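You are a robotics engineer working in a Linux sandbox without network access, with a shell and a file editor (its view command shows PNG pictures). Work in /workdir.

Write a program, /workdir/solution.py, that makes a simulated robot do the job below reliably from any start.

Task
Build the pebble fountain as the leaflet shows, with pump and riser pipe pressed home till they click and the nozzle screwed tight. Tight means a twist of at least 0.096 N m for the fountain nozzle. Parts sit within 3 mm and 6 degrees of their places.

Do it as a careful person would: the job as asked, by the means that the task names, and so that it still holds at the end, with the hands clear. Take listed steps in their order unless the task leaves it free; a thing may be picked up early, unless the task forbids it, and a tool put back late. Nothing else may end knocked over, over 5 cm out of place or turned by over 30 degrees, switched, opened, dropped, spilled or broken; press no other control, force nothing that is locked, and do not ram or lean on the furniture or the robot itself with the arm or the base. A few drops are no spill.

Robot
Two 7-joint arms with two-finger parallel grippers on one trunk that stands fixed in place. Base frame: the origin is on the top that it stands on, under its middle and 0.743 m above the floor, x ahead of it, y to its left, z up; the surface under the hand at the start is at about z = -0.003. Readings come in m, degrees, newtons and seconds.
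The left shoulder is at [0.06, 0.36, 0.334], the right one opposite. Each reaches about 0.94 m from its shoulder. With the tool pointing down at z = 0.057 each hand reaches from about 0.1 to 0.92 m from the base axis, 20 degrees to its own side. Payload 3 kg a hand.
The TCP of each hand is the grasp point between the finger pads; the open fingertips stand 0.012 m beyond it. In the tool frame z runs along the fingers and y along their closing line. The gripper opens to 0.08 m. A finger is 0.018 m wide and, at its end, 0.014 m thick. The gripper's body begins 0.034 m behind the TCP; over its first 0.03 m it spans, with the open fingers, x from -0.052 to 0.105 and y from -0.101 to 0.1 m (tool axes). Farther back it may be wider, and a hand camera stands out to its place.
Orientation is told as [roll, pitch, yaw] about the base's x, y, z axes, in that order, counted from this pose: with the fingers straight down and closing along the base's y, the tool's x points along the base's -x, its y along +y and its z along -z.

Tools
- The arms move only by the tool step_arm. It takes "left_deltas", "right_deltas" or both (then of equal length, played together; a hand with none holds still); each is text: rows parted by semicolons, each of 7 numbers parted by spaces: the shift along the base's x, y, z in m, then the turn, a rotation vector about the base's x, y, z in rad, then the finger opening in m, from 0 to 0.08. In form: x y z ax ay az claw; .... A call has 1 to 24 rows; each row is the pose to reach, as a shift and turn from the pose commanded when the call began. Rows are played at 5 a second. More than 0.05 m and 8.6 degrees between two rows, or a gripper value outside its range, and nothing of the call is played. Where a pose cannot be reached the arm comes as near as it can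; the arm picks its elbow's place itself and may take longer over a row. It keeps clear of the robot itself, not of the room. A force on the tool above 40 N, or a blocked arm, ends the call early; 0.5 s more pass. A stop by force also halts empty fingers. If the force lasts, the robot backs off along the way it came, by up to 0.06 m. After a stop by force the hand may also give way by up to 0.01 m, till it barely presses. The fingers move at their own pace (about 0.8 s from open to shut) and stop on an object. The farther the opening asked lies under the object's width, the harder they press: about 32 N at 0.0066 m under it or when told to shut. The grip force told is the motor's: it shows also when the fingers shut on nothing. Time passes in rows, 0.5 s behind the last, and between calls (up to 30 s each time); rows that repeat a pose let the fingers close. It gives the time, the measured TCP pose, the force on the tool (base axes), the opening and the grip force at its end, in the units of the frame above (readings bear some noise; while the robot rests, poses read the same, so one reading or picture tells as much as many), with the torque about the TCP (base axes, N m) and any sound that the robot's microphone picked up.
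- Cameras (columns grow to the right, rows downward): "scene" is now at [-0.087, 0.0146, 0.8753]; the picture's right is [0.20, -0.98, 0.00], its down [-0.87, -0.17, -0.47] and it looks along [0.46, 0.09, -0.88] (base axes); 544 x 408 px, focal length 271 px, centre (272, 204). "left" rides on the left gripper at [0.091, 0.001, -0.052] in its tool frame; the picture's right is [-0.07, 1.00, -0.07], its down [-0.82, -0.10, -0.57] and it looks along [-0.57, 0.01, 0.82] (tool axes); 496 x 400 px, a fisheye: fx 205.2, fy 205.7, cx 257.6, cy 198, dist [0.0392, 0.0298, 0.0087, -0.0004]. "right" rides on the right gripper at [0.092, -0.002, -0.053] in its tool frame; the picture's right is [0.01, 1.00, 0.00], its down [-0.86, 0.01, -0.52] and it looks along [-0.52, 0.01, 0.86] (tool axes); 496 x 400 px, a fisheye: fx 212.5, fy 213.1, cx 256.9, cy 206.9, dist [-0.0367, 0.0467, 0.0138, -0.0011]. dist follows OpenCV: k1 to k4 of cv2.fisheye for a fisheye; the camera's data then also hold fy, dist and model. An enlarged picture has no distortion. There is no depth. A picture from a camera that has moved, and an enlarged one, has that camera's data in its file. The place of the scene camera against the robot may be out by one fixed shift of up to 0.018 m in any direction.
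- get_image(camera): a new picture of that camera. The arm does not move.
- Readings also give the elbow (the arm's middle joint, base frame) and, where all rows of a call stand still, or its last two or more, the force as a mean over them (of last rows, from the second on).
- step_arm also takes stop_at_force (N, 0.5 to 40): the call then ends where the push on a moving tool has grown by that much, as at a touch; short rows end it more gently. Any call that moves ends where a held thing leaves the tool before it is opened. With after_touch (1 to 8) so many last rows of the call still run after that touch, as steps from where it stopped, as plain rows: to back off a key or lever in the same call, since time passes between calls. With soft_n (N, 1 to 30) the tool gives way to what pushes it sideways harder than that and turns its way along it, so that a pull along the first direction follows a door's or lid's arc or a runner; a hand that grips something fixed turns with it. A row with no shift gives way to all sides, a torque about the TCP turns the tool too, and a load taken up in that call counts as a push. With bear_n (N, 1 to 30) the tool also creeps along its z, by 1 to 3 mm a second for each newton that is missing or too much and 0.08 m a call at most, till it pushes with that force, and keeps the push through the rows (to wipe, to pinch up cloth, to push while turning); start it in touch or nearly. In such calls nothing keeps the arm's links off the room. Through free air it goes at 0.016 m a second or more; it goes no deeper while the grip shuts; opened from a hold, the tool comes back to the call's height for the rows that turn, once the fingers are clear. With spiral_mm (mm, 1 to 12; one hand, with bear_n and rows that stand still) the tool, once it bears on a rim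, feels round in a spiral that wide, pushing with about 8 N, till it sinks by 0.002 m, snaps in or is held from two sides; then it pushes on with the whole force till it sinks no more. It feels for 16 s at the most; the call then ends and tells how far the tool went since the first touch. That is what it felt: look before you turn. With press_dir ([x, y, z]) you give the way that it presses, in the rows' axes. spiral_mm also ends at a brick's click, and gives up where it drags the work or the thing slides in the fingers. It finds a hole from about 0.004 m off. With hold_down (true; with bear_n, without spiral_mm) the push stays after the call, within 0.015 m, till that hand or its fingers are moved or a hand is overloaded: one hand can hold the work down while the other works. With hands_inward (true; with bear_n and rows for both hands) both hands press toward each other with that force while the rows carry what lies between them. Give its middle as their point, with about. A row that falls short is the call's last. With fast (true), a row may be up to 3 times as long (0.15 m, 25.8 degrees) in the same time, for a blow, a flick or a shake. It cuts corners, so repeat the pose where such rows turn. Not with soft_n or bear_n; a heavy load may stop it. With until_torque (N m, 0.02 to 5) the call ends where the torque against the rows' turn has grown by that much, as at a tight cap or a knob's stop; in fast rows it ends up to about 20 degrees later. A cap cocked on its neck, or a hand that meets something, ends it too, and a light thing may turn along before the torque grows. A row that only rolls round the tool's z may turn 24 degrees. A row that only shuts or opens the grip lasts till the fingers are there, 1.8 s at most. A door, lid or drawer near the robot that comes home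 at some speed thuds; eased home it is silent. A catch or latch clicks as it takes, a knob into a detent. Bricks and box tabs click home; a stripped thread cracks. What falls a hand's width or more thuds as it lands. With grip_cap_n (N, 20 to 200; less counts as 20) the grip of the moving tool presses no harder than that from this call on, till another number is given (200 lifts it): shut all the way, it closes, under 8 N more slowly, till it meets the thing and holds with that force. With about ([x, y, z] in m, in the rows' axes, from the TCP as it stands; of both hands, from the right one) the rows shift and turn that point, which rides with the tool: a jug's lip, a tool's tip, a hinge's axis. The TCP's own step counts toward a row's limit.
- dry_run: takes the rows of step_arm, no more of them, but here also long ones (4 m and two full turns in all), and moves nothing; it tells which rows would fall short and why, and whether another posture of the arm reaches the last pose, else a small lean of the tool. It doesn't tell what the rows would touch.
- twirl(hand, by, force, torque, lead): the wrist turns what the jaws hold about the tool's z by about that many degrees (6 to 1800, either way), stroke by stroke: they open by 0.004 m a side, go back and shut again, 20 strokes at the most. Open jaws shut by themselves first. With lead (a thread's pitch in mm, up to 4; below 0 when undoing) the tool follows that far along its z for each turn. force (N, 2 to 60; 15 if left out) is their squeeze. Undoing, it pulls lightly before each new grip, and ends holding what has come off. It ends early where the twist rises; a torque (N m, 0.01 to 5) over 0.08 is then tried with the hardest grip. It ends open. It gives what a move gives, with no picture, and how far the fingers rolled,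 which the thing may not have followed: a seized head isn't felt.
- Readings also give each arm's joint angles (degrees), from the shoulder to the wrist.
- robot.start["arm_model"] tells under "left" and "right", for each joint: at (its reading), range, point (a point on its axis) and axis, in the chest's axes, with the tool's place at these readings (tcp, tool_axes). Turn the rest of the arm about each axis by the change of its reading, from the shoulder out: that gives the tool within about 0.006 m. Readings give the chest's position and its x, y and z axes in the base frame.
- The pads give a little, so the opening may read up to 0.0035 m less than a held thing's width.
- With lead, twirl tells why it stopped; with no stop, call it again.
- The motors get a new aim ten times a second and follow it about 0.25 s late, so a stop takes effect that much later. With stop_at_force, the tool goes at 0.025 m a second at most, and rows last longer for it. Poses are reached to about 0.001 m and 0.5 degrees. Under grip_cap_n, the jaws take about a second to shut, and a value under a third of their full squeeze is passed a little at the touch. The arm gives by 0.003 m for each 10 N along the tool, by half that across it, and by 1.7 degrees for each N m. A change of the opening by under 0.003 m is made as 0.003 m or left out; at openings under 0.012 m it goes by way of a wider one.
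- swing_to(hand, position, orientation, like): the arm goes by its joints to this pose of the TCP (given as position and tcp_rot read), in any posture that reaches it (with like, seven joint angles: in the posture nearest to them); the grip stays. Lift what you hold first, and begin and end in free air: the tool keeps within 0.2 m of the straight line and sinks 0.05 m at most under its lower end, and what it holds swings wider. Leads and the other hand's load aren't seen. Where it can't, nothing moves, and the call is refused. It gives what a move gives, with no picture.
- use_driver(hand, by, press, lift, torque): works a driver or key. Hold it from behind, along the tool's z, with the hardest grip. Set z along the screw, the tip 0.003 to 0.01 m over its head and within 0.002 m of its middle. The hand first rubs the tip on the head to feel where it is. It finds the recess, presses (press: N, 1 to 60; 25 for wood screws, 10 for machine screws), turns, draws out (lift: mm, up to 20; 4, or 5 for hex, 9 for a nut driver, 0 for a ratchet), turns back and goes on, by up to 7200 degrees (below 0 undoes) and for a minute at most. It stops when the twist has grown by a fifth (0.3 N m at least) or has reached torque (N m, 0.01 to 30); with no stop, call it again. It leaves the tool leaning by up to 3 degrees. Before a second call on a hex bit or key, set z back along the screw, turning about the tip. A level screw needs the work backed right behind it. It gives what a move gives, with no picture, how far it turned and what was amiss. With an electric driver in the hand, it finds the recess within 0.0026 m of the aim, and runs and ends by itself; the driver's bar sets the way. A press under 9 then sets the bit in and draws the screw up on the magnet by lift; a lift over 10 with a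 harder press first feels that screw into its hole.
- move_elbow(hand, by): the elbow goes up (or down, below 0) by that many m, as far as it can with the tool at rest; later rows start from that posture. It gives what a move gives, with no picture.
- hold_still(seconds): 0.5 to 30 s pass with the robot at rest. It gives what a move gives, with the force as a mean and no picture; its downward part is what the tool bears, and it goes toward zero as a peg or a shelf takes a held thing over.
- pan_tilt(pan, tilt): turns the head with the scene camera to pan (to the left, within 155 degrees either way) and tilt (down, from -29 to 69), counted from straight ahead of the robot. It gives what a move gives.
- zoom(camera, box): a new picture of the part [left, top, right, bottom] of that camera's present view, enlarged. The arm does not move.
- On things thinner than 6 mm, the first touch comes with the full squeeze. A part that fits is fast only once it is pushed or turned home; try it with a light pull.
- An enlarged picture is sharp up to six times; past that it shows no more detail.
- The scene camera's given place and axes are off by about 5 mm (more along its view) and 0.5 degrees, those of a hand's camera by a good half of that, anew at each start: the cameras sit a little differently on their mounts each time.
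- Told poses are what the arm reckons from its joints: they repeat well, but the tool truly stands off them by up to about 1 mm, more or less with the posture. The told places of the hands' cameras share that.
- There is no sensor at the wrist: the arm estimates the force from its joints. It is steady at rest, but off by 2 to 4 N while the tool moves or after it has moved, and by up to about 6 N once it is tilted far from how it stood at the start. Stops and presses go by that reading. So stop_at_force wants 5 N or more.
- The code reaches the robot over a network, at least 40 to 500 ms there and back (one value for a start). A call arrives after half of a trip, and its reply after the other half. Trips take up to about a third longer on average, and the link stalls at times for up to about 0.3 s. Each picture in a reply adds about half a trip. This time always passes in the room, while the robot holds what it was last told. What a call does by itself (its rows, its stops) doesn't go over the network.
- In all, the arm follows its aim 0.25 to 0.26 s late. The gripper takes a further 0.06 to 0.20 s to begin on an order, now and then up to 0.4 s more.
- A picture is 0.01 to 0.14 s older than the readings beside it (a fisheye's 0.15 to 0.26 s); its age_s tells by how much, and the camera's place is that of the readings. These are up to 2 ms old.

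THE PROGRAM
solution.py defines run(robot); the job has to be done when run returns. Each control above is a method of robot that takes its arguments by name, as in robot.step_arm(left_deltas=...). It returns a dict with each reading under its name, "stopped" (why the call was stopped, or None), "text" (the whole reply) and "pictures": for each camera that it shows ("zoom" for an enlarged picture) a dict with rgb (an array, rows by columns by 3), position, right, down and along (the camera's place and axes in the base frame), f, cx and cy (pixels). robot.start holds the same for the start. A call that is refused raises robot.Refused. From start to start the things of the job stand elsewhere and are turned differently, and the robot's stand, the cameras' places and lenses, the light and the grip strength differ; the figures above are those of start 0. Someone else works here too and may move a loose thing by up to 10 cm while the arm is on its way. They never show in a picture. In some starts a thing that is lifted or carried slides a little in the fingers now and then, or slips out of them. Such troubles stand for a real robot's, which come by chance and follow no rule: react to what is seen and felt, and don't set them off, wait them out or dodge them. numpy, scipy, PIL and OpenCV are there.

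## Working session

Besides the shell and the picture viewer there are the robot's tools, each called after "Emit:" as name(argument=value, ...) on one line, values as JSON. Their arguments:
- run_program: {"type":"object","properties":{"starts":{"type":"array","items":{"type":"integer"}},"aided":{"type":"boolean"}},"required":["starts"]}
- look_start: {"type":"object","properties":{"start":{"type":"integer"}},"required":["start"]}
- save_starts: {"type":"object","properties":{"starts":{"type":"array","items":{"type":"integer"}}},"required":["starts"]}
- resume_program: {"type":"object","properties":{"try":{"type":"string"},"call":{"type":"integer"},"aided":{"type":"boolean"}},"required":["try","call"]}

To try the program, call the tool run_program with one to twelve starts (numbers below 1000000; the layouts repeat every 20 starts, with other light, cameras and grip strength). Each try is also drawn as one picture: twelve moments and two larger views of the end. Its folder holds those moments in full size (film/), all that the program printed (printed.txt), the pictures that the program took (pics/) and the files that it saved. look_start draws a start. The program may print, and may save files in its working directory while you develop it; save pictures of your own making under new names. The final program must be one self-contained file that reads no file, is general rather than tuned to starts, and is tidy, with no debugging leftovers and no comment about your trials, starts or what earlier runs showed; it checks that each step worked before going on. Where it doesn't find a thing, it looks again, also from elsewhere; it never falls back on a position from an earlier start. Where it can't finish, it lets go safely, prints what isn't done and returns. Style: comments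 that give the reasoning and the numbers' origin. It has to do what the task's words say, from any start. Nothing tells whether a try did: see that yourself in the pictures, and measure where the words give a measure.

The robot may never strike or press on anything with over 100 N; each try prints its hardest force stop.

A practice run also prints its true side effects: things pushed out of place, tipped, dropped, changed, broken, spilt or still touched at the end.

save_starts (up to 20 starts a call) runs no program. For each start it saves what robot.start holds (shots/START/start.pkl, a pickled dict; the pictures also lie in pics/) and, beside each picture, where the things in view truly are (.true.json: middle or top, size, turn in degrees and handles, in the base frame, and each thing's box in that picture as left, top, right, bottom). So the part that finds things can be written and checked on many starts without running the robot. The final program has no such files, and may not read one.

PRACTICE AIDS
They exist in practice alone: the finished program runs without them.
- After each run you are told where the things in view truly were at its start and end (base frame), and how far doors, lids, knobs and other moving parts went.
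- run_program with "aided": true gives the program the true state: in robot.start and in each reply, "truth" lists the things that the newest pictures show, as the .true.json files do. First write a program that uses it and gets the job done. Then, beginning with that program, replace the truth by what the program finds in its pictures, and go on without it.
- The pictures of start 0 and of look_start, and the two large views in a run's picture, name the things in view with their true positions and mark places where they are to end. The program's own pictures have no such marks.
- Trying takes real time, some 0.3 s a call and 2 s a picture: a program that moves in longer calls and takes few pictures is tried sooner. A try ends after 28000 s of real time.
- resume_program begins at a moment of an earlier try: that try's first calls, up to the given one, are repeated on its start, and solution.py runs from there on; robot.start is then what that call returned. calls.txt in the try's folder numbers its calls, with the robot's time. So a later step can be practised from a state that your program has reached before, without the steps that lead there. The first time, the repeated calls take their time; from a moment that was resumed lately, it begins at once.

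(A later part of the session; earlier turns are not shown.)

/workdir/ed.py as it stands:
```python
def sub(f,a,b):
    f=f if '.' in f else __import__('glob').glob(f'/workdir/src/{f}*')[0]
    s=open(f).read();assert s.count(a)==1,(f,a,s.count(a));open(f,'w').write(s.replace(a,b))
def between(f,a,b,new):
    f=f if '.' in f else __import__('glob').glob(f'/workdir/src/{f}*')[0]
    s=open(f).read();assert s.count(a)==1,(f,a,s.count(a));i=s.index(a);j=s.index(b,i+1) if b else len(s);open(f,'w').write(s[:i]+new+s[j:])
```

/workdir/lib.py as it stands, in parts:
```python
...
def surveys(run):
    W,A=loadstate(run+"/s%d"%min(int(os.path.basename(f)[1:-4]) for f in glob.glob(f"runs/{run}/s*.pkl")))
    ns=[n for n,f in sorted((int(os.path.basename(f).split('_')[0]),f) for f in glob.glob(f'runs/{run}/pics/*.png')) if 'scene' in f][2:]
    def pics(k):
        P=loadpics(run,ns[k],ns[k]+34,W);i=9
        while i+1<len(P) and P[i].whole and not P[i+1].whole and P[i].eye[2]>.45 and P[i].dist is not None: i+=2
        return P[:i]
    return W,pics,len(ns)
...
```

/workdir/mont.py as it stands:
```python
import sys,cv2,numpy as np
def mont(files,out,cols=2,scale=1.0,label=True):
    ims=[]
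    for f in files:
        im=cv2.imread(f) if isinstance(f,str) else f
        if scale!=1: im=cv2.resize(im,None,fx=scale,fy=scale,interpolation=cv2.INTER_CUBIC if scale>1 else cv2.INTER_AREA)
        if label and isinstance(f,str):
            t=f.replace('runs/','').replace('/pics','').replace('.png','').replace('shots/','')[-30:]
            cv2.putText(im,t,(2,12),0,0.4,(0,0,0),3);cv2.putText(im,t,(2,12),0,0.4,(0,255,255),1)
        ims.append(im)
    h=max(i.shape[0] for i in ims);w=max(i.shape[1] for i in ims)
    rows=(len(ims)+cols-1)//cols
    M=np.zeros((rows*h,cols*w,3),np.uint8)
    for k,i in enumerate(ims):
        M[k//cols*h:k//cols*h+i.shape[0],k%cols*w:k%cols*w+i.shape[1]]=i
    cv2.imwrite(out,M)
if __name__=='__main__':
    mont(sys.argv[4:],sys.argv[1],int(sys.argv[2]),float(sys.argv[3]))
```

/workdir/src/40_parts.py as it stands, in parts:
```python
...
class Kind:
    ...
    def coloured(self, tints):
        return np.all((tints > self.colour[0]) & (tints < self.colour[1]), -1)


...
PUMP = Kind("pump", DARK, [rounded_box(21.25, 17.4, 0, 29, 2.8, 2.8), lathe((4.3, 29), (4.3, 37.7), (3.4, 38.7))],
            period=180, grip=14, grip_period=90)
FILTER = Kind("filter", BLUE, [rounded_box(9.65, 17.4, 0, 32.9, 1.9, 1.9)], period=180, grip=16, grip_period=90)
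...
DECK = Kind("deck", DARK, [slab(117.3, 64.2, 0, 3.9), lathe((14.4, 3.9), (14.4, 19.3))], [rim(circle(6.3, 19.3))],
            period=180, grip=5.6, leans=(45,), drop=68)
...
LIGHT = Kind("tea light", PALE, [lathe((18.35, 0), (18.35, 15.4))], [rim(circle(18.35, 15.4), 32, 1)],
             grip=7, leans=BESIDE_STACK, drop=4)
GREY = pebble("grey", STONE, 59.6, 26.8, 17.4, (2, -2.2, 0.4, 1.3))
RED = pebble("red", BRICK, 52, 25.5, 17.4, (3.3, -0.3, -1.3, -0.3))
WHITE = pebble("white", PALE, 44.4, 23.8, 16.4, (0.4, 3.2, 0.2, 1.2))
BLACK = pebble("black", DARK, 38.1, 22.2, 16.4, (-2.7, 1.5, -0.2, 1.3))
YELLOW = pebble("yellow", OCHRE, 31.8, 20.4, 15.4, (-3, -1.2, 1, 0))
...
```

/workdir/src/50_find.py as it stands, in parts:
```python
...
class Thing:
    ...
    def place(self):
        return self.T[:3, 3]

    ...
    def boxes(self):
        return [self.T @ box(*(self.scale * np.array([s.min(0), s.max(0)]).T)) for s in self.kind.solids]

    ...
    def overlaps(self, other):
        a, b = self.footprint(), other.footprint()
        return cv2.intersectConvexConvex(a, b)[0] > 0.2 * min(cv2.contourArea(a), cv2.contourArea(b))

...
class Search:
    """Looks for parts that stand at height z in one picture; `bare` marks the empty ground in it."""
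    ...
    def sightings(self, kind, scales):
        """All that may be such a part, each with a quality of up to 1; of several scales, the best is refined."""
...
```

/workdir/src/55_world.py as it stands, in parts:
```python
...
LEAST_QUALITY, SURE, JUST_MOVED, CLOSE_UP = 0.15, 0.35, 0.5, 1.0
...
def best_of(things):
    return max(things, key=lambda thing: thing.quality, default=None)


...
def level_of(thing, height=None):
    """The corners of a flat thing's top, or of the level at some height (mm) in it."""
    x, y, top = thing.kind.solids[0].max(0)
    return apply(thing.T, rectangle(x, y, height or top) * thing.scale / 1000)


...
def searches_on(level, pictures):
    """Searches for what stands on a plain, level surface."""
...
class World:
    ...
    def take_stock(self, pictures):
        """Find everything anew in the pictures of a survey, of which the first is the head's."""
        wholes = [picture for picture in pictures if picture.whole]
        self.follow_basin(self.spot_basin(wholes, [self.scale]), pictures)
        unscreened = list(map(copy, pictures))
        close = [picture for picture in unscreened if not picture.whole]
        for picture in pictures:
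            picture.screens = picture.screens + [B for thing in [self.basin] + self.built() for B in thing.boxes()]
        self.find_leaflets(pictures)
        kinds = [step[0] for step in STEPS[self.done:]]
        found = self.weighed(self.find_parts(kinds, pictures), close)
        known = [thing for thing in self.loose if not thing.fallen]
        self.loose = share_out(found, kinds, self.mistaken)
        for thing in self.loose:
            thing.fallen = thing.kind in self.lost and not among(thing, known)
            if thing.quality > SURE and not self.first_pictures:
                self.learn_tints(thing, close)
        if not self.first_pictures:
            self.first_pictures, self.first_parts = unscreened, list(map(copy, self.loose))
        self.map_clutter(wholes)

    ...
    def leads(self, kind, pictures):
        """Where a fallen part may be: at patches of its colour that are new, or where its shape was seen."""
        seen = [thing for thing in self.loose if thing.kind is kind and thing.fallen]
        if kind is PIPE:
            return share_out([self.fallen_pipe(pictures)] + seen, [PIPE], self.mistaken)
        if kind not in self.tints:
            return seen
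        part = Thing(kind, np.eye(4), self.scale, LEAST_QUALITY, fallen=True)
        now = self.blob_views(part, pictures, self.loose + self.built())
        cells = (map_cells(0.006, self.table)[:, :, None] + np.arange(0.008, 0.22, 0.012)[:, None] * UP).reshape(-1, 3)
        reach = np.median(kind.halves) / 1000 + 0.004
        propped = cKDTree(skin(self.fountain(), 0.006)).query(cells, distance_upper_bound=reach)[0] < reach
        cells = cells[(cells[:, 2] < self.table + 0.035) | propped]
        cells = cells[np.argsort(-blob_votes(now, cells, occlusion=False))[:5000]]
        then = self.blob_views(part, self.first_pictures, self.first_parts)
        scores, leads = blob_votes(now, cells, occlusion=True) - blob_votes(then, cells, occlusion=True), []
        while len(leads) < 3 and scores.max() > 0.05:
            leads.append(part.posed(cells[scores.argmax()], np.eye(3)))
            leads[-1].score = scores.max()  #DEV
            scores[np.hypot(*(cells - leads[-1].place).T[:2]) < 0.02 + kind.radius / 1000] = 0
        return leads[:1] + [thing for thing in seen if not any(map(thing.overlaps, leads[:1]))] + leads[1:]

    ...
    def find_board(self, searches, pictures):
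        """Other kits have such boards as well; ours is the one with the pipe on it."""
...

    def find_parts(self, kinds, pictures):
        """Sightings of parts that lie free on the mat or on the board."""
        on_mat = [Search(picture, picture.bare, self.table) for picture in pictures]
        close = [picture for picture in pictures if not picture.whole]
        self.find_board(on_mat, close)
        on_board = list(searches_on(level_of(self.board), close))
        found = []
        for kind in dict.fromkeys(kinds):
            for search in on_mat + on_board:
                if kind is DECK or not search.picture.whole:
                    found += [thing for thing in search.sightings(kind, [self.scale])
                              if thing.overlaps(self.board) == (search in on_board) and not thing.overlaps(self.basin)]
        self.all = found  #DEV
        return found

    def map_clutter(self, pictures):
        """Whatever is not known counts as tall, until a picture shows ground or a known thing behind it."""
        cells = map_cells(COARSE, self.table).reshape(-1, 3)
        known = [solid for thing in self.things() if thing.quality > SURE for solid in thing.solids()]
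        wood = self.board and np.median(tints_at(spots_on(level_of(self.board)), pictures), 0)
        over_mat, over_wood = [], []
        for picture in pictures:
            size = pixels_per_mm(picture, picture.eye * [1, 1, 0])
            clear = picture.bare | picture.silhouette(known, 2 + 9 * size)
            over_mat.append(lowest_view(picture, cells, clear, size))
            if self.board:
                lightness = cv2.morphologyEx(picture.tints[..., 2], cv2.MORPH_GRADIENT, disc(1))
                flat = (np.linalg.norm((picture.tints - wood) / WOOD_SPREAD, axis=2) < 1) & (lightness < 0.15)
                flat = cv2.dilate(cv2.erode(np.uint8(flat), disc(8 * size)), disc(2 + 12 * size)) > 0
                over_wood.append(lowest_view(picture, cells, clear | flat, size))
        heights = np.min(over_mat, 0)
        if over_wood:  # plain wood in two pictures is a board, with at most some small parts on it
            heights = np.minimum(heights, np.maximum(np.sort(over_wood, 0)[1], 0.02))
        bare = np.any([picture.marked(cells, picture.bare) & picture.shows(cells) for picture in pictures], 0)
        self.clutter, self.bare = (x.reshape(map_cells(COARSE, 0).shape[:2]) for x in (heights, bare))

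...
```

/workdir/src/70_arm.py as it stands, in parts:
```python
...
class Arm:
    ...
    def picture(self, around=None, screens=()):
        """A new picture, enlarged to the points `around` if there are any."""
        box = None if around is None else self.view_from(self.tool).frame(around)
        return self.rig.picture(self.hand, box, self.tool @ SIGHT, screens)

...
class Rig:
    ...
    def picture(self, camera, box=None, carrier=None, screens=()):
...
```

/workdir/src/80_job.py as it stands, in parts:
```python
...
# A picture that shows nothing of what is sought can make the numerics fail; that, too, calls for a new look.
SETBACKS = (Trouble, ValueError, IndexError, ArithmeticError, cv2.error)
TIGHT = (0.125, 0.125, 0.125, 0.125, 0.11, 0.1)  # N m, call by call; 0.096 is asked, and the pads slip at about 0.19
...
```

```bash
cd /workdir && cat src/40_parts.py && cat dev.py && cat build.sh
```

```text
# ---------------------------------------------------------------- the kit

class Kind:
    """A sort of part, in mm, with its origin in the middle of its underside.

    solids: convex clouds, the main body first;
    rims: further edges that show from afar; details: those that show instead from close by;
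    period: the turn (degrees) after which it looks the same, 0 if it is round;
    grip: the height of the fingertips on it; grip_period: the turn between ways to close them on it;
    leans: how the hand may lean to fit it; drop: how far it may slide into its seat by itself.
    """

    def __init__(self, name, colour, solids, rims=(), details=(), period=0, grip=1.6, grip_period=1, leans=(0,),
                 drop=0):
        self.name, self.colour, self.solids = name, np.array(colour).T, solids
        self.period, self.grip, self.grip_period, self.leans, self.drop = period, grip, grip_period, leans, drop
        outlines = [outline(solids[0])] + [outline(solid, 96 // max(3, len(solids))) for solid in solids[1:]]
        self.rough, self.shape = [*outlines, *rims], [*outlines, *(details or rims)]
        self.height = max(solid[:, 2].max() for solid in solids)
        self.radius = np.hypot(*solids[0].T[:2]).max()
        bulk = max(solids, key=lambda solid: np.ptp(solid, axis=0).prod())
        self.halves, self.waist = np.ptp(bulk, axis=0) / 2, (bulk[:, 2].min() + bulk[:, 2].max()) / 2

    def coloured(self, tints):
        return np.all((tints > self.colour[0]) & (tints < self.colour[1]), -1)


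def pebble(name, colour, half_length, half_width, height, waves):
    """A blunt ellipsoid with a hole; `waves` are the 3rd and 4th harmonics (percent) of its outline."""
    a = np.arange(48) * 2 * np.pi / 48
    uneven = 1 + np.dot(waves, [np.cos(3 * a), np.sin(3 * a), np.cos(4 * a), np.sin(4 * a)]) / 100
    loop = circle(1, 0) * [half_length, half_width, 0] * uneven[:, None]
    cloud = np.concatenate([loop * (1 - v**4) ** 0.2 + UP * height * (1 + v) / 2
                            for v in np.sin(np.linspace(-1.45, 1.45, 13))])
    hole = rim(circle(6.45, height - 0.3))
    return Kind(name + " pebble", colour, [cloud], [hole, upended(hole, height)], period=360, grip_period=180,
                **THREADED)


# Colours are ranges of a part's tones (see `tones`) less the mat's, which takes out the light.
ANY = (-9, 9)
PALE, STONE, DARK = ([(-0.35, 0.15), (-0.35, 0.2), lightness] for lightness in ((0, 9), (-0.5, 0.65), (-9, 0.1)))
BLUE, BRICK, OCHRE = [ANY, (-9, -0.25), ANY], [(-9, -0.4), ANY, ANY], [ANY, (0.2, 9), ANY]
WOOD, METAL = [(-9, -0.05), (-0.05, 9), (-0.2, 9)], [ANY, ANY, ANY]

# Leaning by 45 degrees lets the pipe pass beside the palm, up to the camera, so a part can be taken far
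# down along it. The lowest pebble has 40 mm left to slide.
THREADED = dict(leans=(45, 20, 0), drop=52)

# Sizes were measured on enlarged pictures of the parts. A kit is larger or smaller than this by a
# few percent as a whole; that factor is measured on the basin.
BASIN = Kind("basin", METAL, [rounded_box(125.8, 72.7, 3.6, 62.4, 9.9, 3.9)], period=180)
BASIN_SCALES = (0.94, 0.98, 1.02, 1.06)
BASIN_FLOOR = 9.9
# The room inside it: down to the ledges at its ends, to its floor, and to the frames on that.
HOLLOWS = [rectangle(115, 62, 52.7), rectangle(105, 62, BASIN_FLOOR), rectangle(54, 24, 17.8)]
WALLS = [box(x, y, (10, 62)) for s in (1, -1)
         for x, y in (((119 * s, 125 * s), (-72, 72)), ((-125, 125), (66 * s, 72 * s)))]
# The black frames on the basin's floor that take the pump and the two filters.
BAYS = [only(outline(slab(50.9, 20.7, 9.4, 17.8)), lambda x, y, z: abs(x) > 26)] + [
    rim(rectangle(half, 17.9, z, x), 32, side)
    for half, x, top in ((21.7, 0, 15), (10.2, 37.7, 17.8), (10.2, -37.7, 17.8)) for z, side in ((9.4, -1), (top, 1))]
PEGS = ((-19.3, -24), (38.6, -24), (96.5, -24), (-67.5, 14.5), (9.6, 24), (67.5, 24))
BOARD = Kind("board", WOOD, [slab(120.5, 48.2, 0, 9.6)] + [lathe((5.3, 9.6), (5.3, 19)) + [x, y, 0] for x, y in PEGS],
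             period=360)
LEAFLET_FACE = np.array([[0, 211.5, 0], [0, -211.5, 0], [151, -211.5, 266], [151, 211.5, 266]])
LEAFLET = Kind("leaflet", PALE, [LEAFLET_FACE])
PUMP = Kind("pump", DARK, [rounded_box(21.25, 17.4, 0, 29, 2.8, 2.8), lathe((4.3, 29), (4.3, 37.7), (3.4, 38.7))],
            period=180, grip=14, grip_period=90)
FILTER = Kind("filter", BLUE, [rounded_box(9.65, 17.4, 0, 32.9, 1.9, 1.9)], period=180, grip=16, grip_period=90)
PIPE = Kind("pipe", METAL, [lathe((7.65, 0), (7.65, 11.7)), lathe((5.85, 12), (5.85, 161.8), (4.4, 164.5)),
                            lathe((3.8, 164.5), (3.8, 172), (2.95, 173))], grip=140)
PIPE_TIP = [rim(circle(2.95, 173), 48), rim(circle(4.4, 164.5), 48, 1), outline(PIPE.solids[2], 32),
            only(outline(lathe((5.85, 140), (5.85, 161.8)), 48), lambda x, y, z: (z > 141) & (z < 161))]
DECK = Kind("deck", DARK, [slab(117.3, 64.2, 0, 3.9), lathe((14.4, 3.9), (14.4, 19.3))], [rim(circle(6.3, 19.3))],
            period=180, grip=5.6, leans=(45,), drop=68)
RING = Kind("ring", METAL, [lathe((10.2, 0), (10.7, 0.5), (10.7, 11.1), (10.2, 11.6))],
            [rim(circle(6.5, 11.6))], [rim(circle(10.25, 11.6), 48), rim(circle(6.9, 11.6))], **THREADED)
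RING.shape[0] = only(RING.shape[0], lambda x, y, z: z < 10)  # the top face outshines the chamfer round it
NOZZLE = Kind("nozzle", METAL, [lathe((11.9, 0), (12.4, 0.5), (12.4, 13.3)), lathe((8.7, 23.2), (8.7, 23.3))],
              [rim(circle(7.15, 23.3), 16)], [rim(circle(7.15, 23.3)), rim(circle(2.9, 15.8), 12)],
              grip=2, leans=(45, 20, 0))
NOZZLE_PITCH = 1.25
BESIDE_STACK = (45, 30, 15, -20)
CUP = Kind("cup", METAL, [lathe((22.3, 0), (22.3, 12.7))], [rim(circle(19.5, 12.7))],
           [rim(circle(22.3, 12.7), 32, 1), rim(circle(19.95, 12.7), 48), rim(circle(19.95, 3.1), 24, -1)],
           grip=4.6, leans=BESIDE_STACK)
# The raised ring on the deck in which a cup stands.
CUP_RING = [rim(circle(radius, z), 48, side * (z == 0)) for radius, side in ((24.4, -1), (26.55, 1)) for z in (0, 3.3)]
LIGHT = Kind("tea light", PALE, [lathe((18.35, 0), (18.35, 15.4))], [rim(circle(18.35, 15.4), 32, 1)],
             grip=7, leans=BESIDE_STACK, drop=4)
GREY = pebble("grey", STONE, 59.6, 26.8, 17.4, (2, -2.2, 0.4, 1.3))
RED = pebble("red", BRICK, 52, 25.5, 17.4, (3.3, -0.3, -1.3, -0.3))
WHITE = pebble("white", PALE, 44.4, 23.8, 16.4, (0.4, 3.2, 0.2, 1.2))
BLACK = pebble("black", DARK, 38.1, 22.2, 16.4, (-2.7, 1.5, -0.2, 1.3))
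YELLOW = pebble("yellow", OCHRE, 31.8, 20.4, 15.4, (-3, -1.2, 1, 0))
# How far (m) two parts sink into their seats, the nozzle till its thread takes; and how far aside they surely do not.
SHALLOW = {NOZZLE: (0.0031, 0.0075), CUP: (0.0033, 0.0045)}
SOFT = (LIGHT,)  # its foil does not stand the full squeeze
LOOK_ALIKES = {RING: [NOZZLE], NOZZLE: [RING]}
SHEER = (RING, NOZZLE)  # their sides hold the fingers up to the top
REVERSIBLE = (RING, FILTER)  # either end may be up

# The leaflet's steps in their order: the part, then its place in the basin's frame (mm along the
# basin, mm above the table) and its turn in the leaflet's view from above (degrees).
STEPS = [(PUMP, 0, 10.3, 0), (FILTER, -37.7, 10.3, 0), (FILTER, 37.7, 10.3, 0), (PIPE, 0, 39, 0),
         (DECK, 0, 52.7, 0), (GREY, 0, 72.3, 0),
         (RING, 0, 89.3, 0), (RED, 0, 100.9, 25), (RING, 0, 118.3, 0), (WHITE, 0, 129.9, -20),
         (RING, 0, 146.3, 0), (BLACK, 0, 157.9, 15), (RING, 0, 174.3, 0), (YELLOW, 0, 185.9, -10),
         (NOZZLE, 0, 203.3, 0), (CUP, -89.5, 56.6, 0), (CUP, 89.5, 56.6, 0),
         (LIGHT, -89.5, 59.7, 0), (LIGHT, 89.5, 59.7, 0)]


# ======================= development harness (not in the final file)
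import pickle,time,sys,os,traceback
np.set_printoptions(suppress=True,precision=2,linewidth=200)
cv2.setNumThreads(1)
LOG=open('log.txt','w',buffering=1)
KINDS={k.name:k for k in [s[0] for s in STEPS]+[BASIN,BOARD,LEAFLET]}
class Proxy:
    def __init__(s,r): s.r=r;s.n=0;s.start=r.start;s.Refused=r.Refused;s.truth=None
    def __getattr__(s,name):
        def call(**kw):
            s.n+=1
            try: L=getattr(s.r,name)(**kw)
            except s.Refused as e: print(s.n,name,'REFUSED',str(e)[:40],kw.get('hand'),[a.q.tolist() for a in JOB.arms if a.hand==kw.get('hand')],np.round(kw.get('like',0),1).tolist(),file=LOG);raise
            s.truth=L.get('truth') or s.truth
            if name not in('zoom','get_image'):
                h=kw.get('hand') or ('left' if 'left_deltas' in kw else 'right');f=sys._getframe(1);st=[]
                while f and len(st)<9: st.append(f.f_code.co_name);f=f.f_back
                x={k:v for k,v in L.items() if k in('heard','fingers rolled') or 'reach' in k or 'hardest press' in k}
                print(s.n,'%.0f'%L['clock'],'<'.join(a for a in st[2:] if a[0]!='<' and a not in("build","run","fill","play","follow","glide","swing","finish")),h[0],(np.array(L[h+'_position'])*1000).round(1),'F',L[h+'_contact_force'],'w',L[h+'_gripper_width'],L[h+'_gripper_force'],('STOP '+L['stopped'][:70]) if L['stopped'] else '',x or '',file=LOG)
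            return L
        return call
def plain(t): return t and ([n for n,k in KINDS.items() if k is t.kind][0],t.T,t.scale,t.quality,t.fallen)
def unplain(d): return d and Thing(KINDS[d[0]],*d[1:])
def overlay(fit,pic,size=230):
    k=size/pic.size.max();im=cv2.resize((255*(pic.rgb[:,:,::-1]/255.)**.65).astype(np.uint8),None,fx=k,fy=k,interpolation=cv2.INTER_AREA)
    P=model_edges(fit.shape,fit.T,fit.scale,pic)[0]
    for u in pic.project(P)[pic.shows(P)]: cv2.circle(im,tuple((((u+.5)*k-.5)*16).round().astype(int)),12,(255,0,255),-1,cv2.LINE_AA,4)
    out=np.zeros((size,size,3),np.uint8);out[:im.shape[0],:im.shape[1]]=im[::-1,::-1][:size,:size];return out
_init=Fit.__init__;NF=[0]
def _fit(s,shape,pictures,T,scale,sigma,*a,**k):
    s.dev=[p.mount for p in pictures],T,scale,sigma;_init(s,shape,pictures,T,scale,sigma,*a,**k)
def record(s,who,**more):
    cams,T,scale,sigma=s.dev;pictures=s.pictures
    NF[0]+=1;d=JOB.world.checked;tag='%02d_%03d_%s'%(d,NF[0],who)
    print('  fit',tag,STEPS[min(d,18)][0].name,'sup %.2f/%.2f'%(s.support,s.closeness),'mv',s.moved[sigma>1e-4].round(1),'at',(1000*s.T[:3,3]).round(1),'%.1f sc %.3f'%(yaw_of(s.T),s.scale),file=LOG)
    for i,p in enumerate(pictures[-2:]):
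        im=overlay(s,p);cv2.putText(im,'%d %s %.2f'%(d,who[:10],s.support),(2,12),0,.4,(0,255,255),1);cv2.imwrite('f%s_%d.jpg'%(tag,i),im)
    pickle.dump(dict(more,T0=T,T=s.T,scale0=scale,scale=s.scale,sigma=sigma,kit=JOB.world.scale,support=s.support,tools=[a.tool for a in JOB.arms],pics=[dict({k:v for k,v in p.__dict__.items() if k not in('rgb','tints','bare','robot')},tone=None if p.tints is None else (tones(p)-p.tints)[0,0],mount=c,rgb=cv2.imencode('.jpg',p.rgb,[1,97,7,0x111111])[1]) for p,c in zip(pictures,cams)]),open('f%s.pkl'%tag,'wb'))
Fit.__init__=_fit
def truth_near(s,kind,at):
    c=[t for t in s.rig.robot.truth or [] if kind.name in t['name']]
    return min(c,key=lambda t:np.linalg.norm(t['centre']-at),default=None)
def sized(s,part,seen,pictures):
    tr=truth_near(s,part.kind,part.middle);fit=getattr(seen,'fit',None) or Fit(part.kind.shape,pictures,seen.T,seen.scale,doubt())
    print('  in sized',part.kind.name,'q %.2f col %.2f tilt %.0f'%(seen.quality,getattr(seen,'coloured',0),tilt_of(seen.T)),(1000*seen.middle).round(),tr and ((1000*np.array(tr['centre'])).round(),tr['tilt']),file=LOG)
    record(fit,'sized',truth=tr,part=plain(part),tints=np.float16(s.world.tints.get(part.kind,0)),table=s.world.table,known=[plain(t) for t in s.world.loose+s.world.built()])
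_fill=Job.fill
def dump(s,name):
    W=s.world;R=s.rig.robot
    pickle.dump(dict(start={k:v for k,v in R.start.items() if k!='truth'},world={k:v for k,v in W.__dict__.items() if k in('mounts','clutter','bare','done','checked')},lost={k.name:v for k,v in W.lost.items()},one={k:plain(getattr(W,k)) for k in('basin','board')},many={k:[plain(t) for t in getattr(W,k)] for k in('loose','leaflets','mistaken','first_parts')},mat=W.mat,tints={k.name:np.float16(v) for k,v in W.tints.items()} if name!="s" else None,arms=[(a.tool,a.opening,a.q,plain(a.held)) for a in s.arms]),open('%s%d.pkl'%(name,R.n),'wb'))
def fill(s,seat):
    W=s.world;dump(s,'s')
    if W.done>=(UNTIL[int(1e7*abs(W.basin.place[0]))%len(UNTIL)] if isinstance(UNTIL,list) else UNTIL):
        try: ROUNDS and scatter(s)
        except Exception: print(traceback.format_exc()[-700:])
        raise KeyboardInterrupt
    print('== step',W.done,seat.kind.name,'call',s.rig.robot.n,'cpu %.0f'%time.process_time(),'loose',len(W.loose),file=LOG)
    try: _fill(s,seat)
    except Trouble: dump(s,'t');raise
Job.fill=fill
_take=Job.take
def take(s,arm,part,grip):
    _take(s,arm,part,grip)
    if s.world.done in DROPS:
        W=s.world;DROPS.remove(W.done);rng=np.random.default_rng(int(1e7*abs(part.place[0])))
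        if rng.random()>PDROP: return
        if rng.random()<PFAR:
            pl=s.planner();arm.withdraw(pl);to=arm.tool[:3,3]+rng.uniform(.3,.9)*(W.basin.place-arm.tool[:3,3])
            to[2]=max(arm.tool[2,3],max(t.top for t in W.things())+.04+arm.tool[2,3]-arm.part(arm.tool).place[2])
            st=pl.station(arm,pose(to,arm.tool[:3,:3]),0,arm.load)
            if st: arm.visit(pl,st)
        else: arm.glide(shifted(arm.tool,rng.choice([0,.02,.06])*UP))
        k=arm.held.kind;arm.held=None;arm.jaws(.08);W.lost[k]=arm.tool[:3,3];raise Trouble('dev drop %s at %s'%(k.name,arm.tool[:3,3]))
Job.take=take
_plan=Job.plan
def plan(s,seat,parts):
    t=time.process_time();m=_plan(s,seat,parts)
    if not m: print('  in plan none',seat.kind.name,file=LOG)
    elif m.goal is not seat or m.part.fallen or m.cost>9: print('  in plan %.1f'%m.cost,'drag' if m.dragged else 'fit' if m.goal is seat else 'stage' if m.goal else 'right',m.take.arm.hand,'lean %.0f'%(180-tilt_of(m.take.tool)),m.part.place,m.goal and m.goal.place,'%.0fs'%(time.process_time()-t),file=LOG)
    return m
Job.plan=plan
_run=run;_jinit=Job.__init__
def jinit(s,robot):
    global JOB
    JOB=s
    if not RESUME: return _jinit(s,robot)
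    D=pickle.load(open('/workdir/runs/%s/s%d.pkl'%RESUME,'rb'));now=robot.start;robot.start=D['start'];robot.n=RESUME[1]
    _jinit(s,robot);W=s.world;W.__dict__.update(D['world']);W.mat=D['mat'];s.calibrated=True
    s.rig.do('hold_still',seconds=.5)
    for k,v in D['one'].items(): setattr(W,k,unplain(v))
    for k,v in D['many'].items(): setattr(W,k,[unplain(x) for x in v])
    for a,d in zip(s.arms,D['arms']): a.opening=d[1]
    W.lost={KINDS[n]:v for n,v in D['lost'].items()}
    def once(): del s.survey
    s.survey=once
Job.__init__=jinit
def run(robot):
    t=time.time()
    try: _run(Proxy(robot))
    except KeyboardInterrupt: pass
    except Exception: print(traceback.format_exc()[-700:])
    print('steps',JOB.world.done,'calls',JOB.rig.robot.n,'real %.0f cpu %.0f'%(time.time()-t,time.process_time()),'MB',__import__('resource').getrusage(0).ru_maxrss//1024)
def scatter(s):
    W=s.world;rng=np.random.default_rng(int(1e7*abs(W.basin.place[0])));res=[]
    seat=lambda k:W.seated(next(x for x in STEPS[W.done:] if x[0] is k))
    pool=[k for k in dict.fromkeys(x[0] for x in STEPS[W.done:]) if k.name not in SKIP];pool=[pool[i] for i in rng.permutation(len(pool))]
    for r in range(ROUNDS):
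        A=[k for k in pool if k in(RING,NOZZLE,CUP)];B=[k for k in pool if k not in A]
        kinds=[PUMP,FILTER] if W.done==0 else [FILTER] if W.done<3 else [A[r%len(A)],B[r%len(B)]];stale=False
        for k in kinds:
            try:
                if stale: s.free_hands();s.survey();stale=False
                arm=s.fetch(seat(k),[t for t in W.loose if t.kind is k]);pl=s.planner();arm.withdraw(pl);home=arm.tool[:3,3]
                for _ in range(60):
                    a=rng.uniform(0,7);to=(W.basin.place+rng.uniform(.05,.13)*np.r_[np.cos(a),np.sin(a),0]) if rng.random()<.5 else home+rng.uniform(0,.6)*(W.basin.place-home)
                    to[2]=max(.2,max(t.top for t in W.things())+.06);a=rng.uniform(0,7)
                    st=pl.station(arm,pose(to,turn(UP,rng.uniform(0,360))@turn([np.cos(a),np.sin(a),0],rng.uniform(0,MAXT))@arm.tool[:3,:3]),0,arm.load)
                    if st and st.strain<5 and st.tool[2,2]<-.4: arm.visit(pl,st);break
                arm.held=None;arm.jaws(.08);W.lost[k]=arm.tool[:3,3]
            except SETBACKS as e: print('!! pre',k.name,e if isinstance(e,Trouble) else 'CRASH '+traceback.format_exc()[-600:],file=LOG);stale=True
        stale=True
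        for k in kinds:
            ok=False
            for tries in range(3):
                try:
                    if stale: s.free_hands();dump(s,'u');s.survey();stale=False
                    dump(s,'s');parts=[t for t in W.loose if t.kind is k];print('== step',W.done,k.name,'call',s.rig.robot.n,'cpu %.0f'%time.process_time(),file=LOG)
                    parts=[t for t in parts if t.fallen]
                    s.lay_down(s.fetch(seat(k),parts));p=W.loose[-1];p.fallen=False;W.lost.pop(k,None);[a for a in s.arms if abs(a.q-PARKED).max()>10][0].picture()
                    tr=truth_near(s,k,p.middle);ok='tilt%s'%(tr and tr['tilt']);break
                except SETBACKS as e: print('!!',e if isinstance(e,Trouble) else 'CRASH '+traceback.format_exc()[-600:],file=LOG);stale=True
            if not ok: W.lost.pop(k,None)
            res.append('%s:%s/%d'%(k.name[:6],ok,tries));print('  in RESULT',res[-1],file=LOG)
    print(*res)
SKIP=('pipe','deck');ROUNDS=0;MAXT=80;PDROP=1;PFAR=.5;RESUME=None;UNTIL=99;DROPS=[]
#!/bin/sh
# build.sh final | build.sh ["python lines appended, e.g. RESUME=('029_start60',120);UNTIL=3;TRIES=1"]
cd /workdir
if [ "$1" = final ]; then cat src/*.py | grep -v '#DEV' > solution.py
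else (echo "import os;os.environ['OPENBLAS_NUM_THREADS']='1'"; cat src/*.py dev.py; echo "$1") > solution.py; fi
python3 -c "compile(open('solution.py').read(),'s','exec')"
```

```bash
cd /workdir && for d in runs/*; do [ -d $d/pics ] && ls $d/s*.pkl >/dev/null 2>&1 && echo -n "${d#runs/} "; done | sed 's/_start/:/g'; echo; df -h . | tail -1
cat > tmp/x.py <<'E'
exec(open('lib.py').read())
for run in sys.argv[1:]:
    run=os.path.basename(glob.glob('runs/'+run)[0])
    W,pics,n=surveys(run);P=pics(0)
    d=[t for t in W.loose if t.kind is DECK];at=d[0].place if d else np.r_[.244,.393,W.table]
    for p in P: p.screens=p.screens+W.basin.boxes()
    out=[]
    for mode in (0,1):
        t0=time.time()
        f=[t for p in P for t in Search(p,p.bare|(~DECK.coloured(p.tints) if mode else False),W.table).sightings(DECK,[W.scale]) if not t.overlaps(W.basin) and not t.overlaps(W.board)]
        ok=[t.quality for t in f if np.linalg.norm(t.place-at)<.012];bad=[t for t in f if np.linalg.norm(t.place-at)>=.012];b=best_of(bad)
        out.append('%s bad %.2f %s %.0fs'%(np.sort(ok)[::-1][:3],b.quality if b else 0,b.place[:2] if b else '',time.time()-t0))
    print(run,' | '.join(out),flush=True)
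E
timeout 500 ./py tmp/x.py '059*172' '059*170' '059*168' '059*169' '059*173'
```

```text
007:20 007:21 007:22 007:23 007:24 007:25 007:26 007:27 007:28 007:29 007:30 007:31 026:20 027:40 027:41 027:42 027:43 027:44 027:45 027:46 027:47 027:48 027:49 028:52 028:53 028:54 028:55 028:56 028:57 028:58 028:59 029:60 030:60 031:60 032:60 033:61 033:62 033:63 033:64 033:65 036:66 036:67 036:68 037:66 037:67 037:68 037:69 038:66 038:67 038:68 038:69 038:70 039:66 039:69 039:70 040:71 040:72 040:73 040:74 040:75 040:76 043:72 043:77 043:78 043:91 043:93 045:81 045:82 045:83 045:85 045:87 046:100 046:102 046:104 046:108 046:111 046:118 050:121 050:123 050:124 050:125 050:127 050:130 051:123 051:124 051:125 051:130 051:132 051:133 052:123 052:124 052:125 052:130 053:123 053:124 053:125 053:130 054:123 054:130 055:139 055:140 055:141 055:144 055:145 055:171 056:142 056:146 056:147 056:149 056:154 056:155 057:160 057:161 057:162 057:163 058:164 058:165 058:166 058:167 059:168 059:169 059:170 059:172 059:173 
/dev/vda        252G   15G   67G  18% /
059_start172 [] bad 0.19 [0.24 0.44] 2s | [0.63 0.57 0.57] bad 0.14 [0.21 1.09] 2s
059_start170 [0.62 0.2 ] bad 0.25 [0.22 0.44] 2s | [0.65 0.6  0.59] bad 0.16 [0.17 1.09] 2s
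059_start168 [0.67 0.65 0.49] bad 0.15 [ 0.61 -0.32] 2s | [0.67 0.65 0.49] bad 0.14 [0.09 0.33] 2s
059_start169 [0.72 0.6  0.58] bad 0.17 [ 0.61 -0.36] 2s | [0.72 0.6  0.59] bad 0.06 [-0.01 -0.01] 3s
059_start173 [0.52 0.52 0.45] bad 0.17 [0.22 0.35] 2s | [0.54 0.52 0.45] bad 0.16 [0.22 0.35] 2s
```

```bash
cd /workdir && (timeout 550 ./py tmp/x.py '055*139' '055*140' '055*141' '055*144' '055*145' '055*171' '056*142' '056*146' '056*147' '056*154' '056*155' '057*163' > tmp/o1.txt 2>&1 & timeout 550 ./py tmp/x.py '051*132' '051*133' '040*76' '043*77' '043*78' '046*118' '046*108' '043*72' '040*72' '050*130' '039*70' '046*111' > tmp/o2.txt 2>&1; wait; cat tmp/o1.txt tmp/o2.txt)
```

```text
055_start139 [0.66 0.61 0.58] bad 0.09 [0.23 0.  ] 2s | [0.66 0.61 0.59] bad 0.04 [-0.04  0.06] 2s
055_start140 [0.67 0.6  0.48] bad 0.17 [0.32 0.46] 2s | [0.67 0.6  0.48] bad 0.07 [-0.06 -0.  ] 2s
055_start141 [0.61 0.57 0.56] bad 0.14 [0.59 0.74] 2s | [0.62 0.57 0.57] bad 0.15 [-0.02  0.06] 2s
055_start144 [0.49 0.46] bad 0.13 [ 0.61 -0.04] 2s | [0.53 0.49 0.45] bad 0.14 [0.76 0.04] 2s
055_start145 [0.59 0.58 0.48] bad 0.20 [0.65 0.8 ] 2s | [0.59 0.58 0.48] bad 0.11 [0.87 0.59] 3s
055_start171 [0.65 0.62 0.54] bad 0.17 [0.55 0.68] 2s | [0.65 0.62 0.62] bad 0.16 [0.79 0.65] 2s
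056_start142 [0.56 0.56 0.43] bad 0.24 [0.24 0.36] 2s | [0.56 0.56 0.49] bad 0.26 [0.24 0.36] 2s
056_start146 [0.59 0.56 0.55] bad 0.15 [ 0.62 -0.24] 2s | [0.59 0.56 0.55] bad 0.14 [0.51 1.1 ] 2s
056_start147 [0.64 0.47 0.35] bad 0.04 [ 0.19 -0.24] 1s | [0.64 0.49] bad 0.10 [0.95 0.55] 1s
056_start154 [0.65 0.51] bad 0.00  1s | [0.65 0.56] bad 0.00  1s
056_start155 [0.77 0.7  0.59] bad 0.19 [0.62 0.65] 2s | [0.77 0.7  0.59] bad 0.05 [-0.04 -0.01] 2s
057_start163 [0.71 0.58 0.55] bad 0.15 [ 0.7  -0.19] 2s | [0.71 0.58 0.57] bad 0.15 [-0.02  0.07] 2s
051_start132 [0.65] bad 0.18 [ 0.67 -0.25] 2s | [0.66 0.65 0.63] bad 0.23 [0.24 0.37] 2s
051_start133 [0.53 0.5 ] bad 0.22 [0.22 0.39] 2s | [0.53 0.51 0.25] bad 0.07 [-0.01  0.  ] 2s
040_start76 [0.71 0.65 0.59] bad 0.25 [0.24 0.17] 2s | [0.71 0.65 0.61] bad 0.06 [-0.03  0.12] 2s
043_start77 [0.68 0.63 0.54] bad 0.27 [ 0.65 -0.11] 2s | [0.68 0.63 0.54] bad 0.12 [-0.03  0.06] 3s
043_start78 [0.63 0.54 0.51] bad 0.15 [ 0.61 -0.3 ] 2s | [0.63 0.56 0.51] bad 0.09 [-0.02 -0.06] 2s
046_start118 [0.71 0.69 0.68] bad 0.25 [ 0.61 -0.31] 2s | [0.71 0.69 0.68] bad 0.11 [-0.03 -0.06] 2s
046_start108 [0.66 0.63 0.48] bad 0.17 [ 0.6  -0.31] 2s | [0.66 0.63 0.48] bad 0.07 [-0.01 -0.  ] 2s
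043_start72 [0.68] bad 0.17 [ 0.66 -0.26] 1s | [0.68] bad 0.00  1s
040_start72 [] bad 0.22 [0.25 0.45] 1s | [] bad 0.61 [0.25 0.4 ] 1s
050_start130 [0.61 0.6 ] bad 0.17 [0.66 0.01] 2s | [0.65 0.6  0.49] bad 0.15 [0.17 1.09] 2s
039_start70 [0.51 0.46] bad 0.20 [0.22 0.46] 2s | [0.53 0.51 0.49] bad 0.14 [0.17 1.09] 2s
046_start111 [0.56 0.44 0.11] bad 0.11 [0.   0.01] 1s | [0.56 0.48] bad 0.10 [0.13 0.28] 1s
```

```bash
cd /workdir && cat > tmp/x.py <<'E'
exec(open('lib.py').read())
KS=[PUMP,FILTER,GREY,RED,WHITE,BLACK,YELLOW,LIGHT]
print([k.name for k in KS])
for run in sys.argv[1:]:
    run=os.path.basename(glob.glob('runs/'+run)[0])
    W,pics,n=surveys(run);P=[p for p in pics(0) if not p.whole]
    for p in P: p.screens=p.screens+W.basin.boxes()
    S0=[Search(p,p.bare,W.table) for p in P];line=''
    for k in KS:
      d=[t for t in W.loose if t.kind is k and not t.overlaps(W.board)]
      for mode in (0,1):
        S=[Search(p,p.bare|~k.coloured(p.tints),W.table) for p in P] if mode else S0
        f=[t for s in S for t in s.sightings(k,[W.scale]) if not t.overlaps(W.basin) and not t.overlaps(W.board)]
        ok=min([max([t.quality for t in f if np.linalg.norm(t.place-x.place)<.012],default=0) for x in d],default=0);bad=max([t.quality for t in f if all(np.linalg.norm(t.place-x.place)>=.012 for x in d)],default=0)
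        line+='%2.0f/%2.0f'%(100*ok,100*bad)+' |'[mode]
    print(run[-7:],line,flush=True)
E
(timeout 550 ./py tmp/x.py '055*139' '055*140' '055*141' '055*144' '055*145' '055*171' '056*142' '056*146' '056*147' '056*154' > tmp/o1.txt 2>&1 & timeout 550 ./py tmp/x.py '059*172' '059*173' '040*76' '043*77' '046*118' '059*168' '059*169' '059*170' '056*155' '057*163' > tmp/o2.txt 2>&1; wait; cat tmp/o1.txt tmp/o2.txt)
```

```text
['pump', 'filter', 'grey pebble', 'red pebble', 'white pebble', 'black pebble', 'yellow pebble', 'tea light']
tart139 61/27 61/28|51/28 48/30|48/22 47/23|68/14 67/23|67/32 66/28|83/20 83/21|48/17 47/20|68/31 68/33|
tart140 70/24 70/27|60/ 0 52/23|49/22 48/21|55/13 60/17|67/30 65/33|76/24 77/24|55/22 53/23|59/36 60/39|
tart141 66/25 66/26|73/30 62/30|59/26 57/24|59/16 62/16|74/26 72/31|74/27 79/27|38/14 35/22|66/27 63/37|
tart144 63/22 63/28|62/30 59/30|54/18 53/20|72/11 71/20|61/26 59/31|57/24 61/30|55/26 54/23|68/25 68/42|
tart145 72/22 71/28|72/30 70/31|55/22 54/15|68/19 66/19|43/32  0/30|63/27 63/32|54/19 52/18|66/39 64/33|
tart171 68/32 68/32|76/ 0 67/20|50/24 49/24|56/21 54/20|48/26 44/34|78/28 78/31|50/20 46/19|70/26 68/27|
tart142 71/28 71/28|56/31 51/22|58/22 52/20|50/30 49/20|63/29 62/29|70/23 70/23|48/20 47/24|50/23 48/24|
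tart146 73/27 73/32|64/21 58/40|47/24 46/23|75/18 72/19|56/29 54/30|78/26 78/27|61/20 60/24|61/23 61/23|
tart147  0/20  0/24|43/ 0 41/ 0|37/26  0/19|20/20 21/24|21/19 24/20|42/33 42/18|41/23 42/22| 0/20  0/24|
tart154  0/23  0/23| 0/ 0  0/ 0| 0/18  0/ 8| 0/ 0  0/ 0|55/14 53/14| 0/13 17/13|47/ 0 51/ 0| 0/14  0/15|
['pump', 'filter', 'grey pebble', 'red pebble', 'white pebble', 'black pebble', 'yellow pebble', 'tea light']
tart172 64/30 64/30|64/12 56/30|45/25 44/20|73/11 72/21|76/26 74/27|84/28 84/22|50/22 50/24|70/26 70/34|
tart173 71/30 71/30|60/31 61/28|47/29 44/23|67/13 65/24|68/28 65/28|80/24 80/25|54/21 53/20|48/28 47/32|
start76 65/27 65/27|57/28 46/ 0|61/26 58/18|71/13 68/14|59/36 54/40|78/26 78/26|52/24 49/34|61/37 61/48|
start77 72/27 72/27|69/28 61/ 0|47/27 47/20|78/14 74/20|61/28 56/33|88/25 88/30|49/17 46/18|58/29 57/61|
tart118 67/32 67/32|63/27 53/31|51/24 50/20|78/16 77/24|49/30 48/33|83/25 83/25|52/13 50/17|61/26 60/33|
tart168 59/31 59/31|59/ 0 46/ 0|51/25 49/17|57/11 56/20|54/34 53/31|69/22 75/28|42/24 47/24|76/28 72/45|
tart169 62/24 62/28|57/ 0 46/ 0|60/26 54/19|70/13 68/20|54/37 50/37|78/22 78/26|55/26 52/31|49/33 49/25|
tart170 67/32 67/32|58/28 52/35|51/25 51/23|70/17 68/18|59/28 56/31|79/22 79/25|53/10 39/15|73/31 69/27|
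tart155 48/27 48/27|61/30 55/29|49/22 46/19|77/12 75/18|69/33 68/38|83/27 83/27|53/27 52/23|62/29 62/51|
tart163 63/24 67/24|60/ 0 50/ 0|49/22 47/21|73/25 73/21|57/25 56/28|73/21 73/25|41/27 40/28|53/46 52/44|
```

```bash
cd /workdir && cat > tmp/e.py <<'E'
exec(open('ed.py').read())
between('55','    def find_parts(self','    def map_clutter','''    def find_parts(self, kinds, pictures):
        """Sightings of parts that lie free on the mat or on the board."""
        on_mat = [Search(picture, picture.bare, self.table) for picture in pictures]
        close = [picture for picture in pictures if not picture.whole]
        self.find_board(on_mat, close)
        on_board = list(searches_on(level_of(self.board), close))
        found = []
        for kind in dict.fromkeys(kinds):
            searches = [search for search in on_mat if not search.picture.whole]
            if kind is DECK:  # it is so large that it borders on other things, so all other colours count as ground
                searches = [Search(p, p.bare | ~DECK.coloured(p.tints), self.table) for p in pictures]
            for search in searches + on_board:
                found += [thing for thing in search.sightings(kind, [self.scale])
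                          if thing.overlaps(self.board) == (search in on_board) and not thing.overlaps(self.basin)]
        self.all = found  #DEV
        return found

''')
sub('55','''        if kind not in self.tints:
            return seen
''','''        if kind not in self.tints:
            return []
''')
sub('55','''        known = [thing for thing in self.loose if not thing.fallen]
''','''        known, new_kinds = [thing for thing in self.loose if not thing.fallen], set(kinds) - set(self.tints)
''')
sub('55','if thing.quality > SURE and not self.first_pictures:','if thing.quality > SURE and thing.kind in new_kinds:')
sub('80','ValueError, IndexError, Arith','ValueError, LookupError, Arith')
E
./py tmp/e.py; grep -n "== step\|!!\|in lie\|STOP" runs/059_start169/log.txt | sed -n '/step 7/,/step 12/p' | cut -c1-170
```

```text
345:== step 7 red pebble call 372 cpu 58 loose 12
370:397 616 feel_down<lay_down<fetch l [209.4   8.6   5.1] F [-0.7, -0.6, -0.8] w 0.0485 34.6 STOP stopped in row 8 (left hand): the force on the tool changed by as much 
412:  in lie [-0.3   0.51  0.52] -0.04
413:== step 8 ring call 440 cpu 61 loose 11
446:== step 9 white pebble call 473 cpu 64 loose 10
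458:485 749 feel_down<drag<fetch l [ 516.1 -171.3   20.1] F [-1.3, 2.4, 5.3] w 0.0 26.0 STOP stopped in row 9 (left hand): the force on the tool changed by as much 
477:!! dev drop white pebble at [ 0.44 -0.06  0.26]
510:== step 9 white pebble call 561 cpu 103 loose 10
534:586 910 feel_down<lay_down<fetch l [209.9  42.8   9.5] F [-0.2, 0.5, 0.3] w 0.0436 32.6 STOP stopped in row 8 (left hand): the force on the tool changed by as much 
576:633 978 feel_down<insert l [403.7  18.8 136.6] F [0.5, -2.3, 1.0] w 0.0454 34.0 STOP stopped in row 3 (left hand): the force on the tool changed by as much 
584:  in lie [ 0.5  -0.59  0.68] 0.10
585:== step 10 ring call 640 cpu 111 loose 9
609:!! dev drop ring at [0.54 0.12 0.26]
638:== step 10 ring call 719 cpu 142 loose 9
670:== step 11 black pebble call 750 cpu 144 loose 8
710:  in lie [-0.03 -0.16 -0.44] 0.02
711:== step 12 ring call 790 cpu 149 loose 7
```

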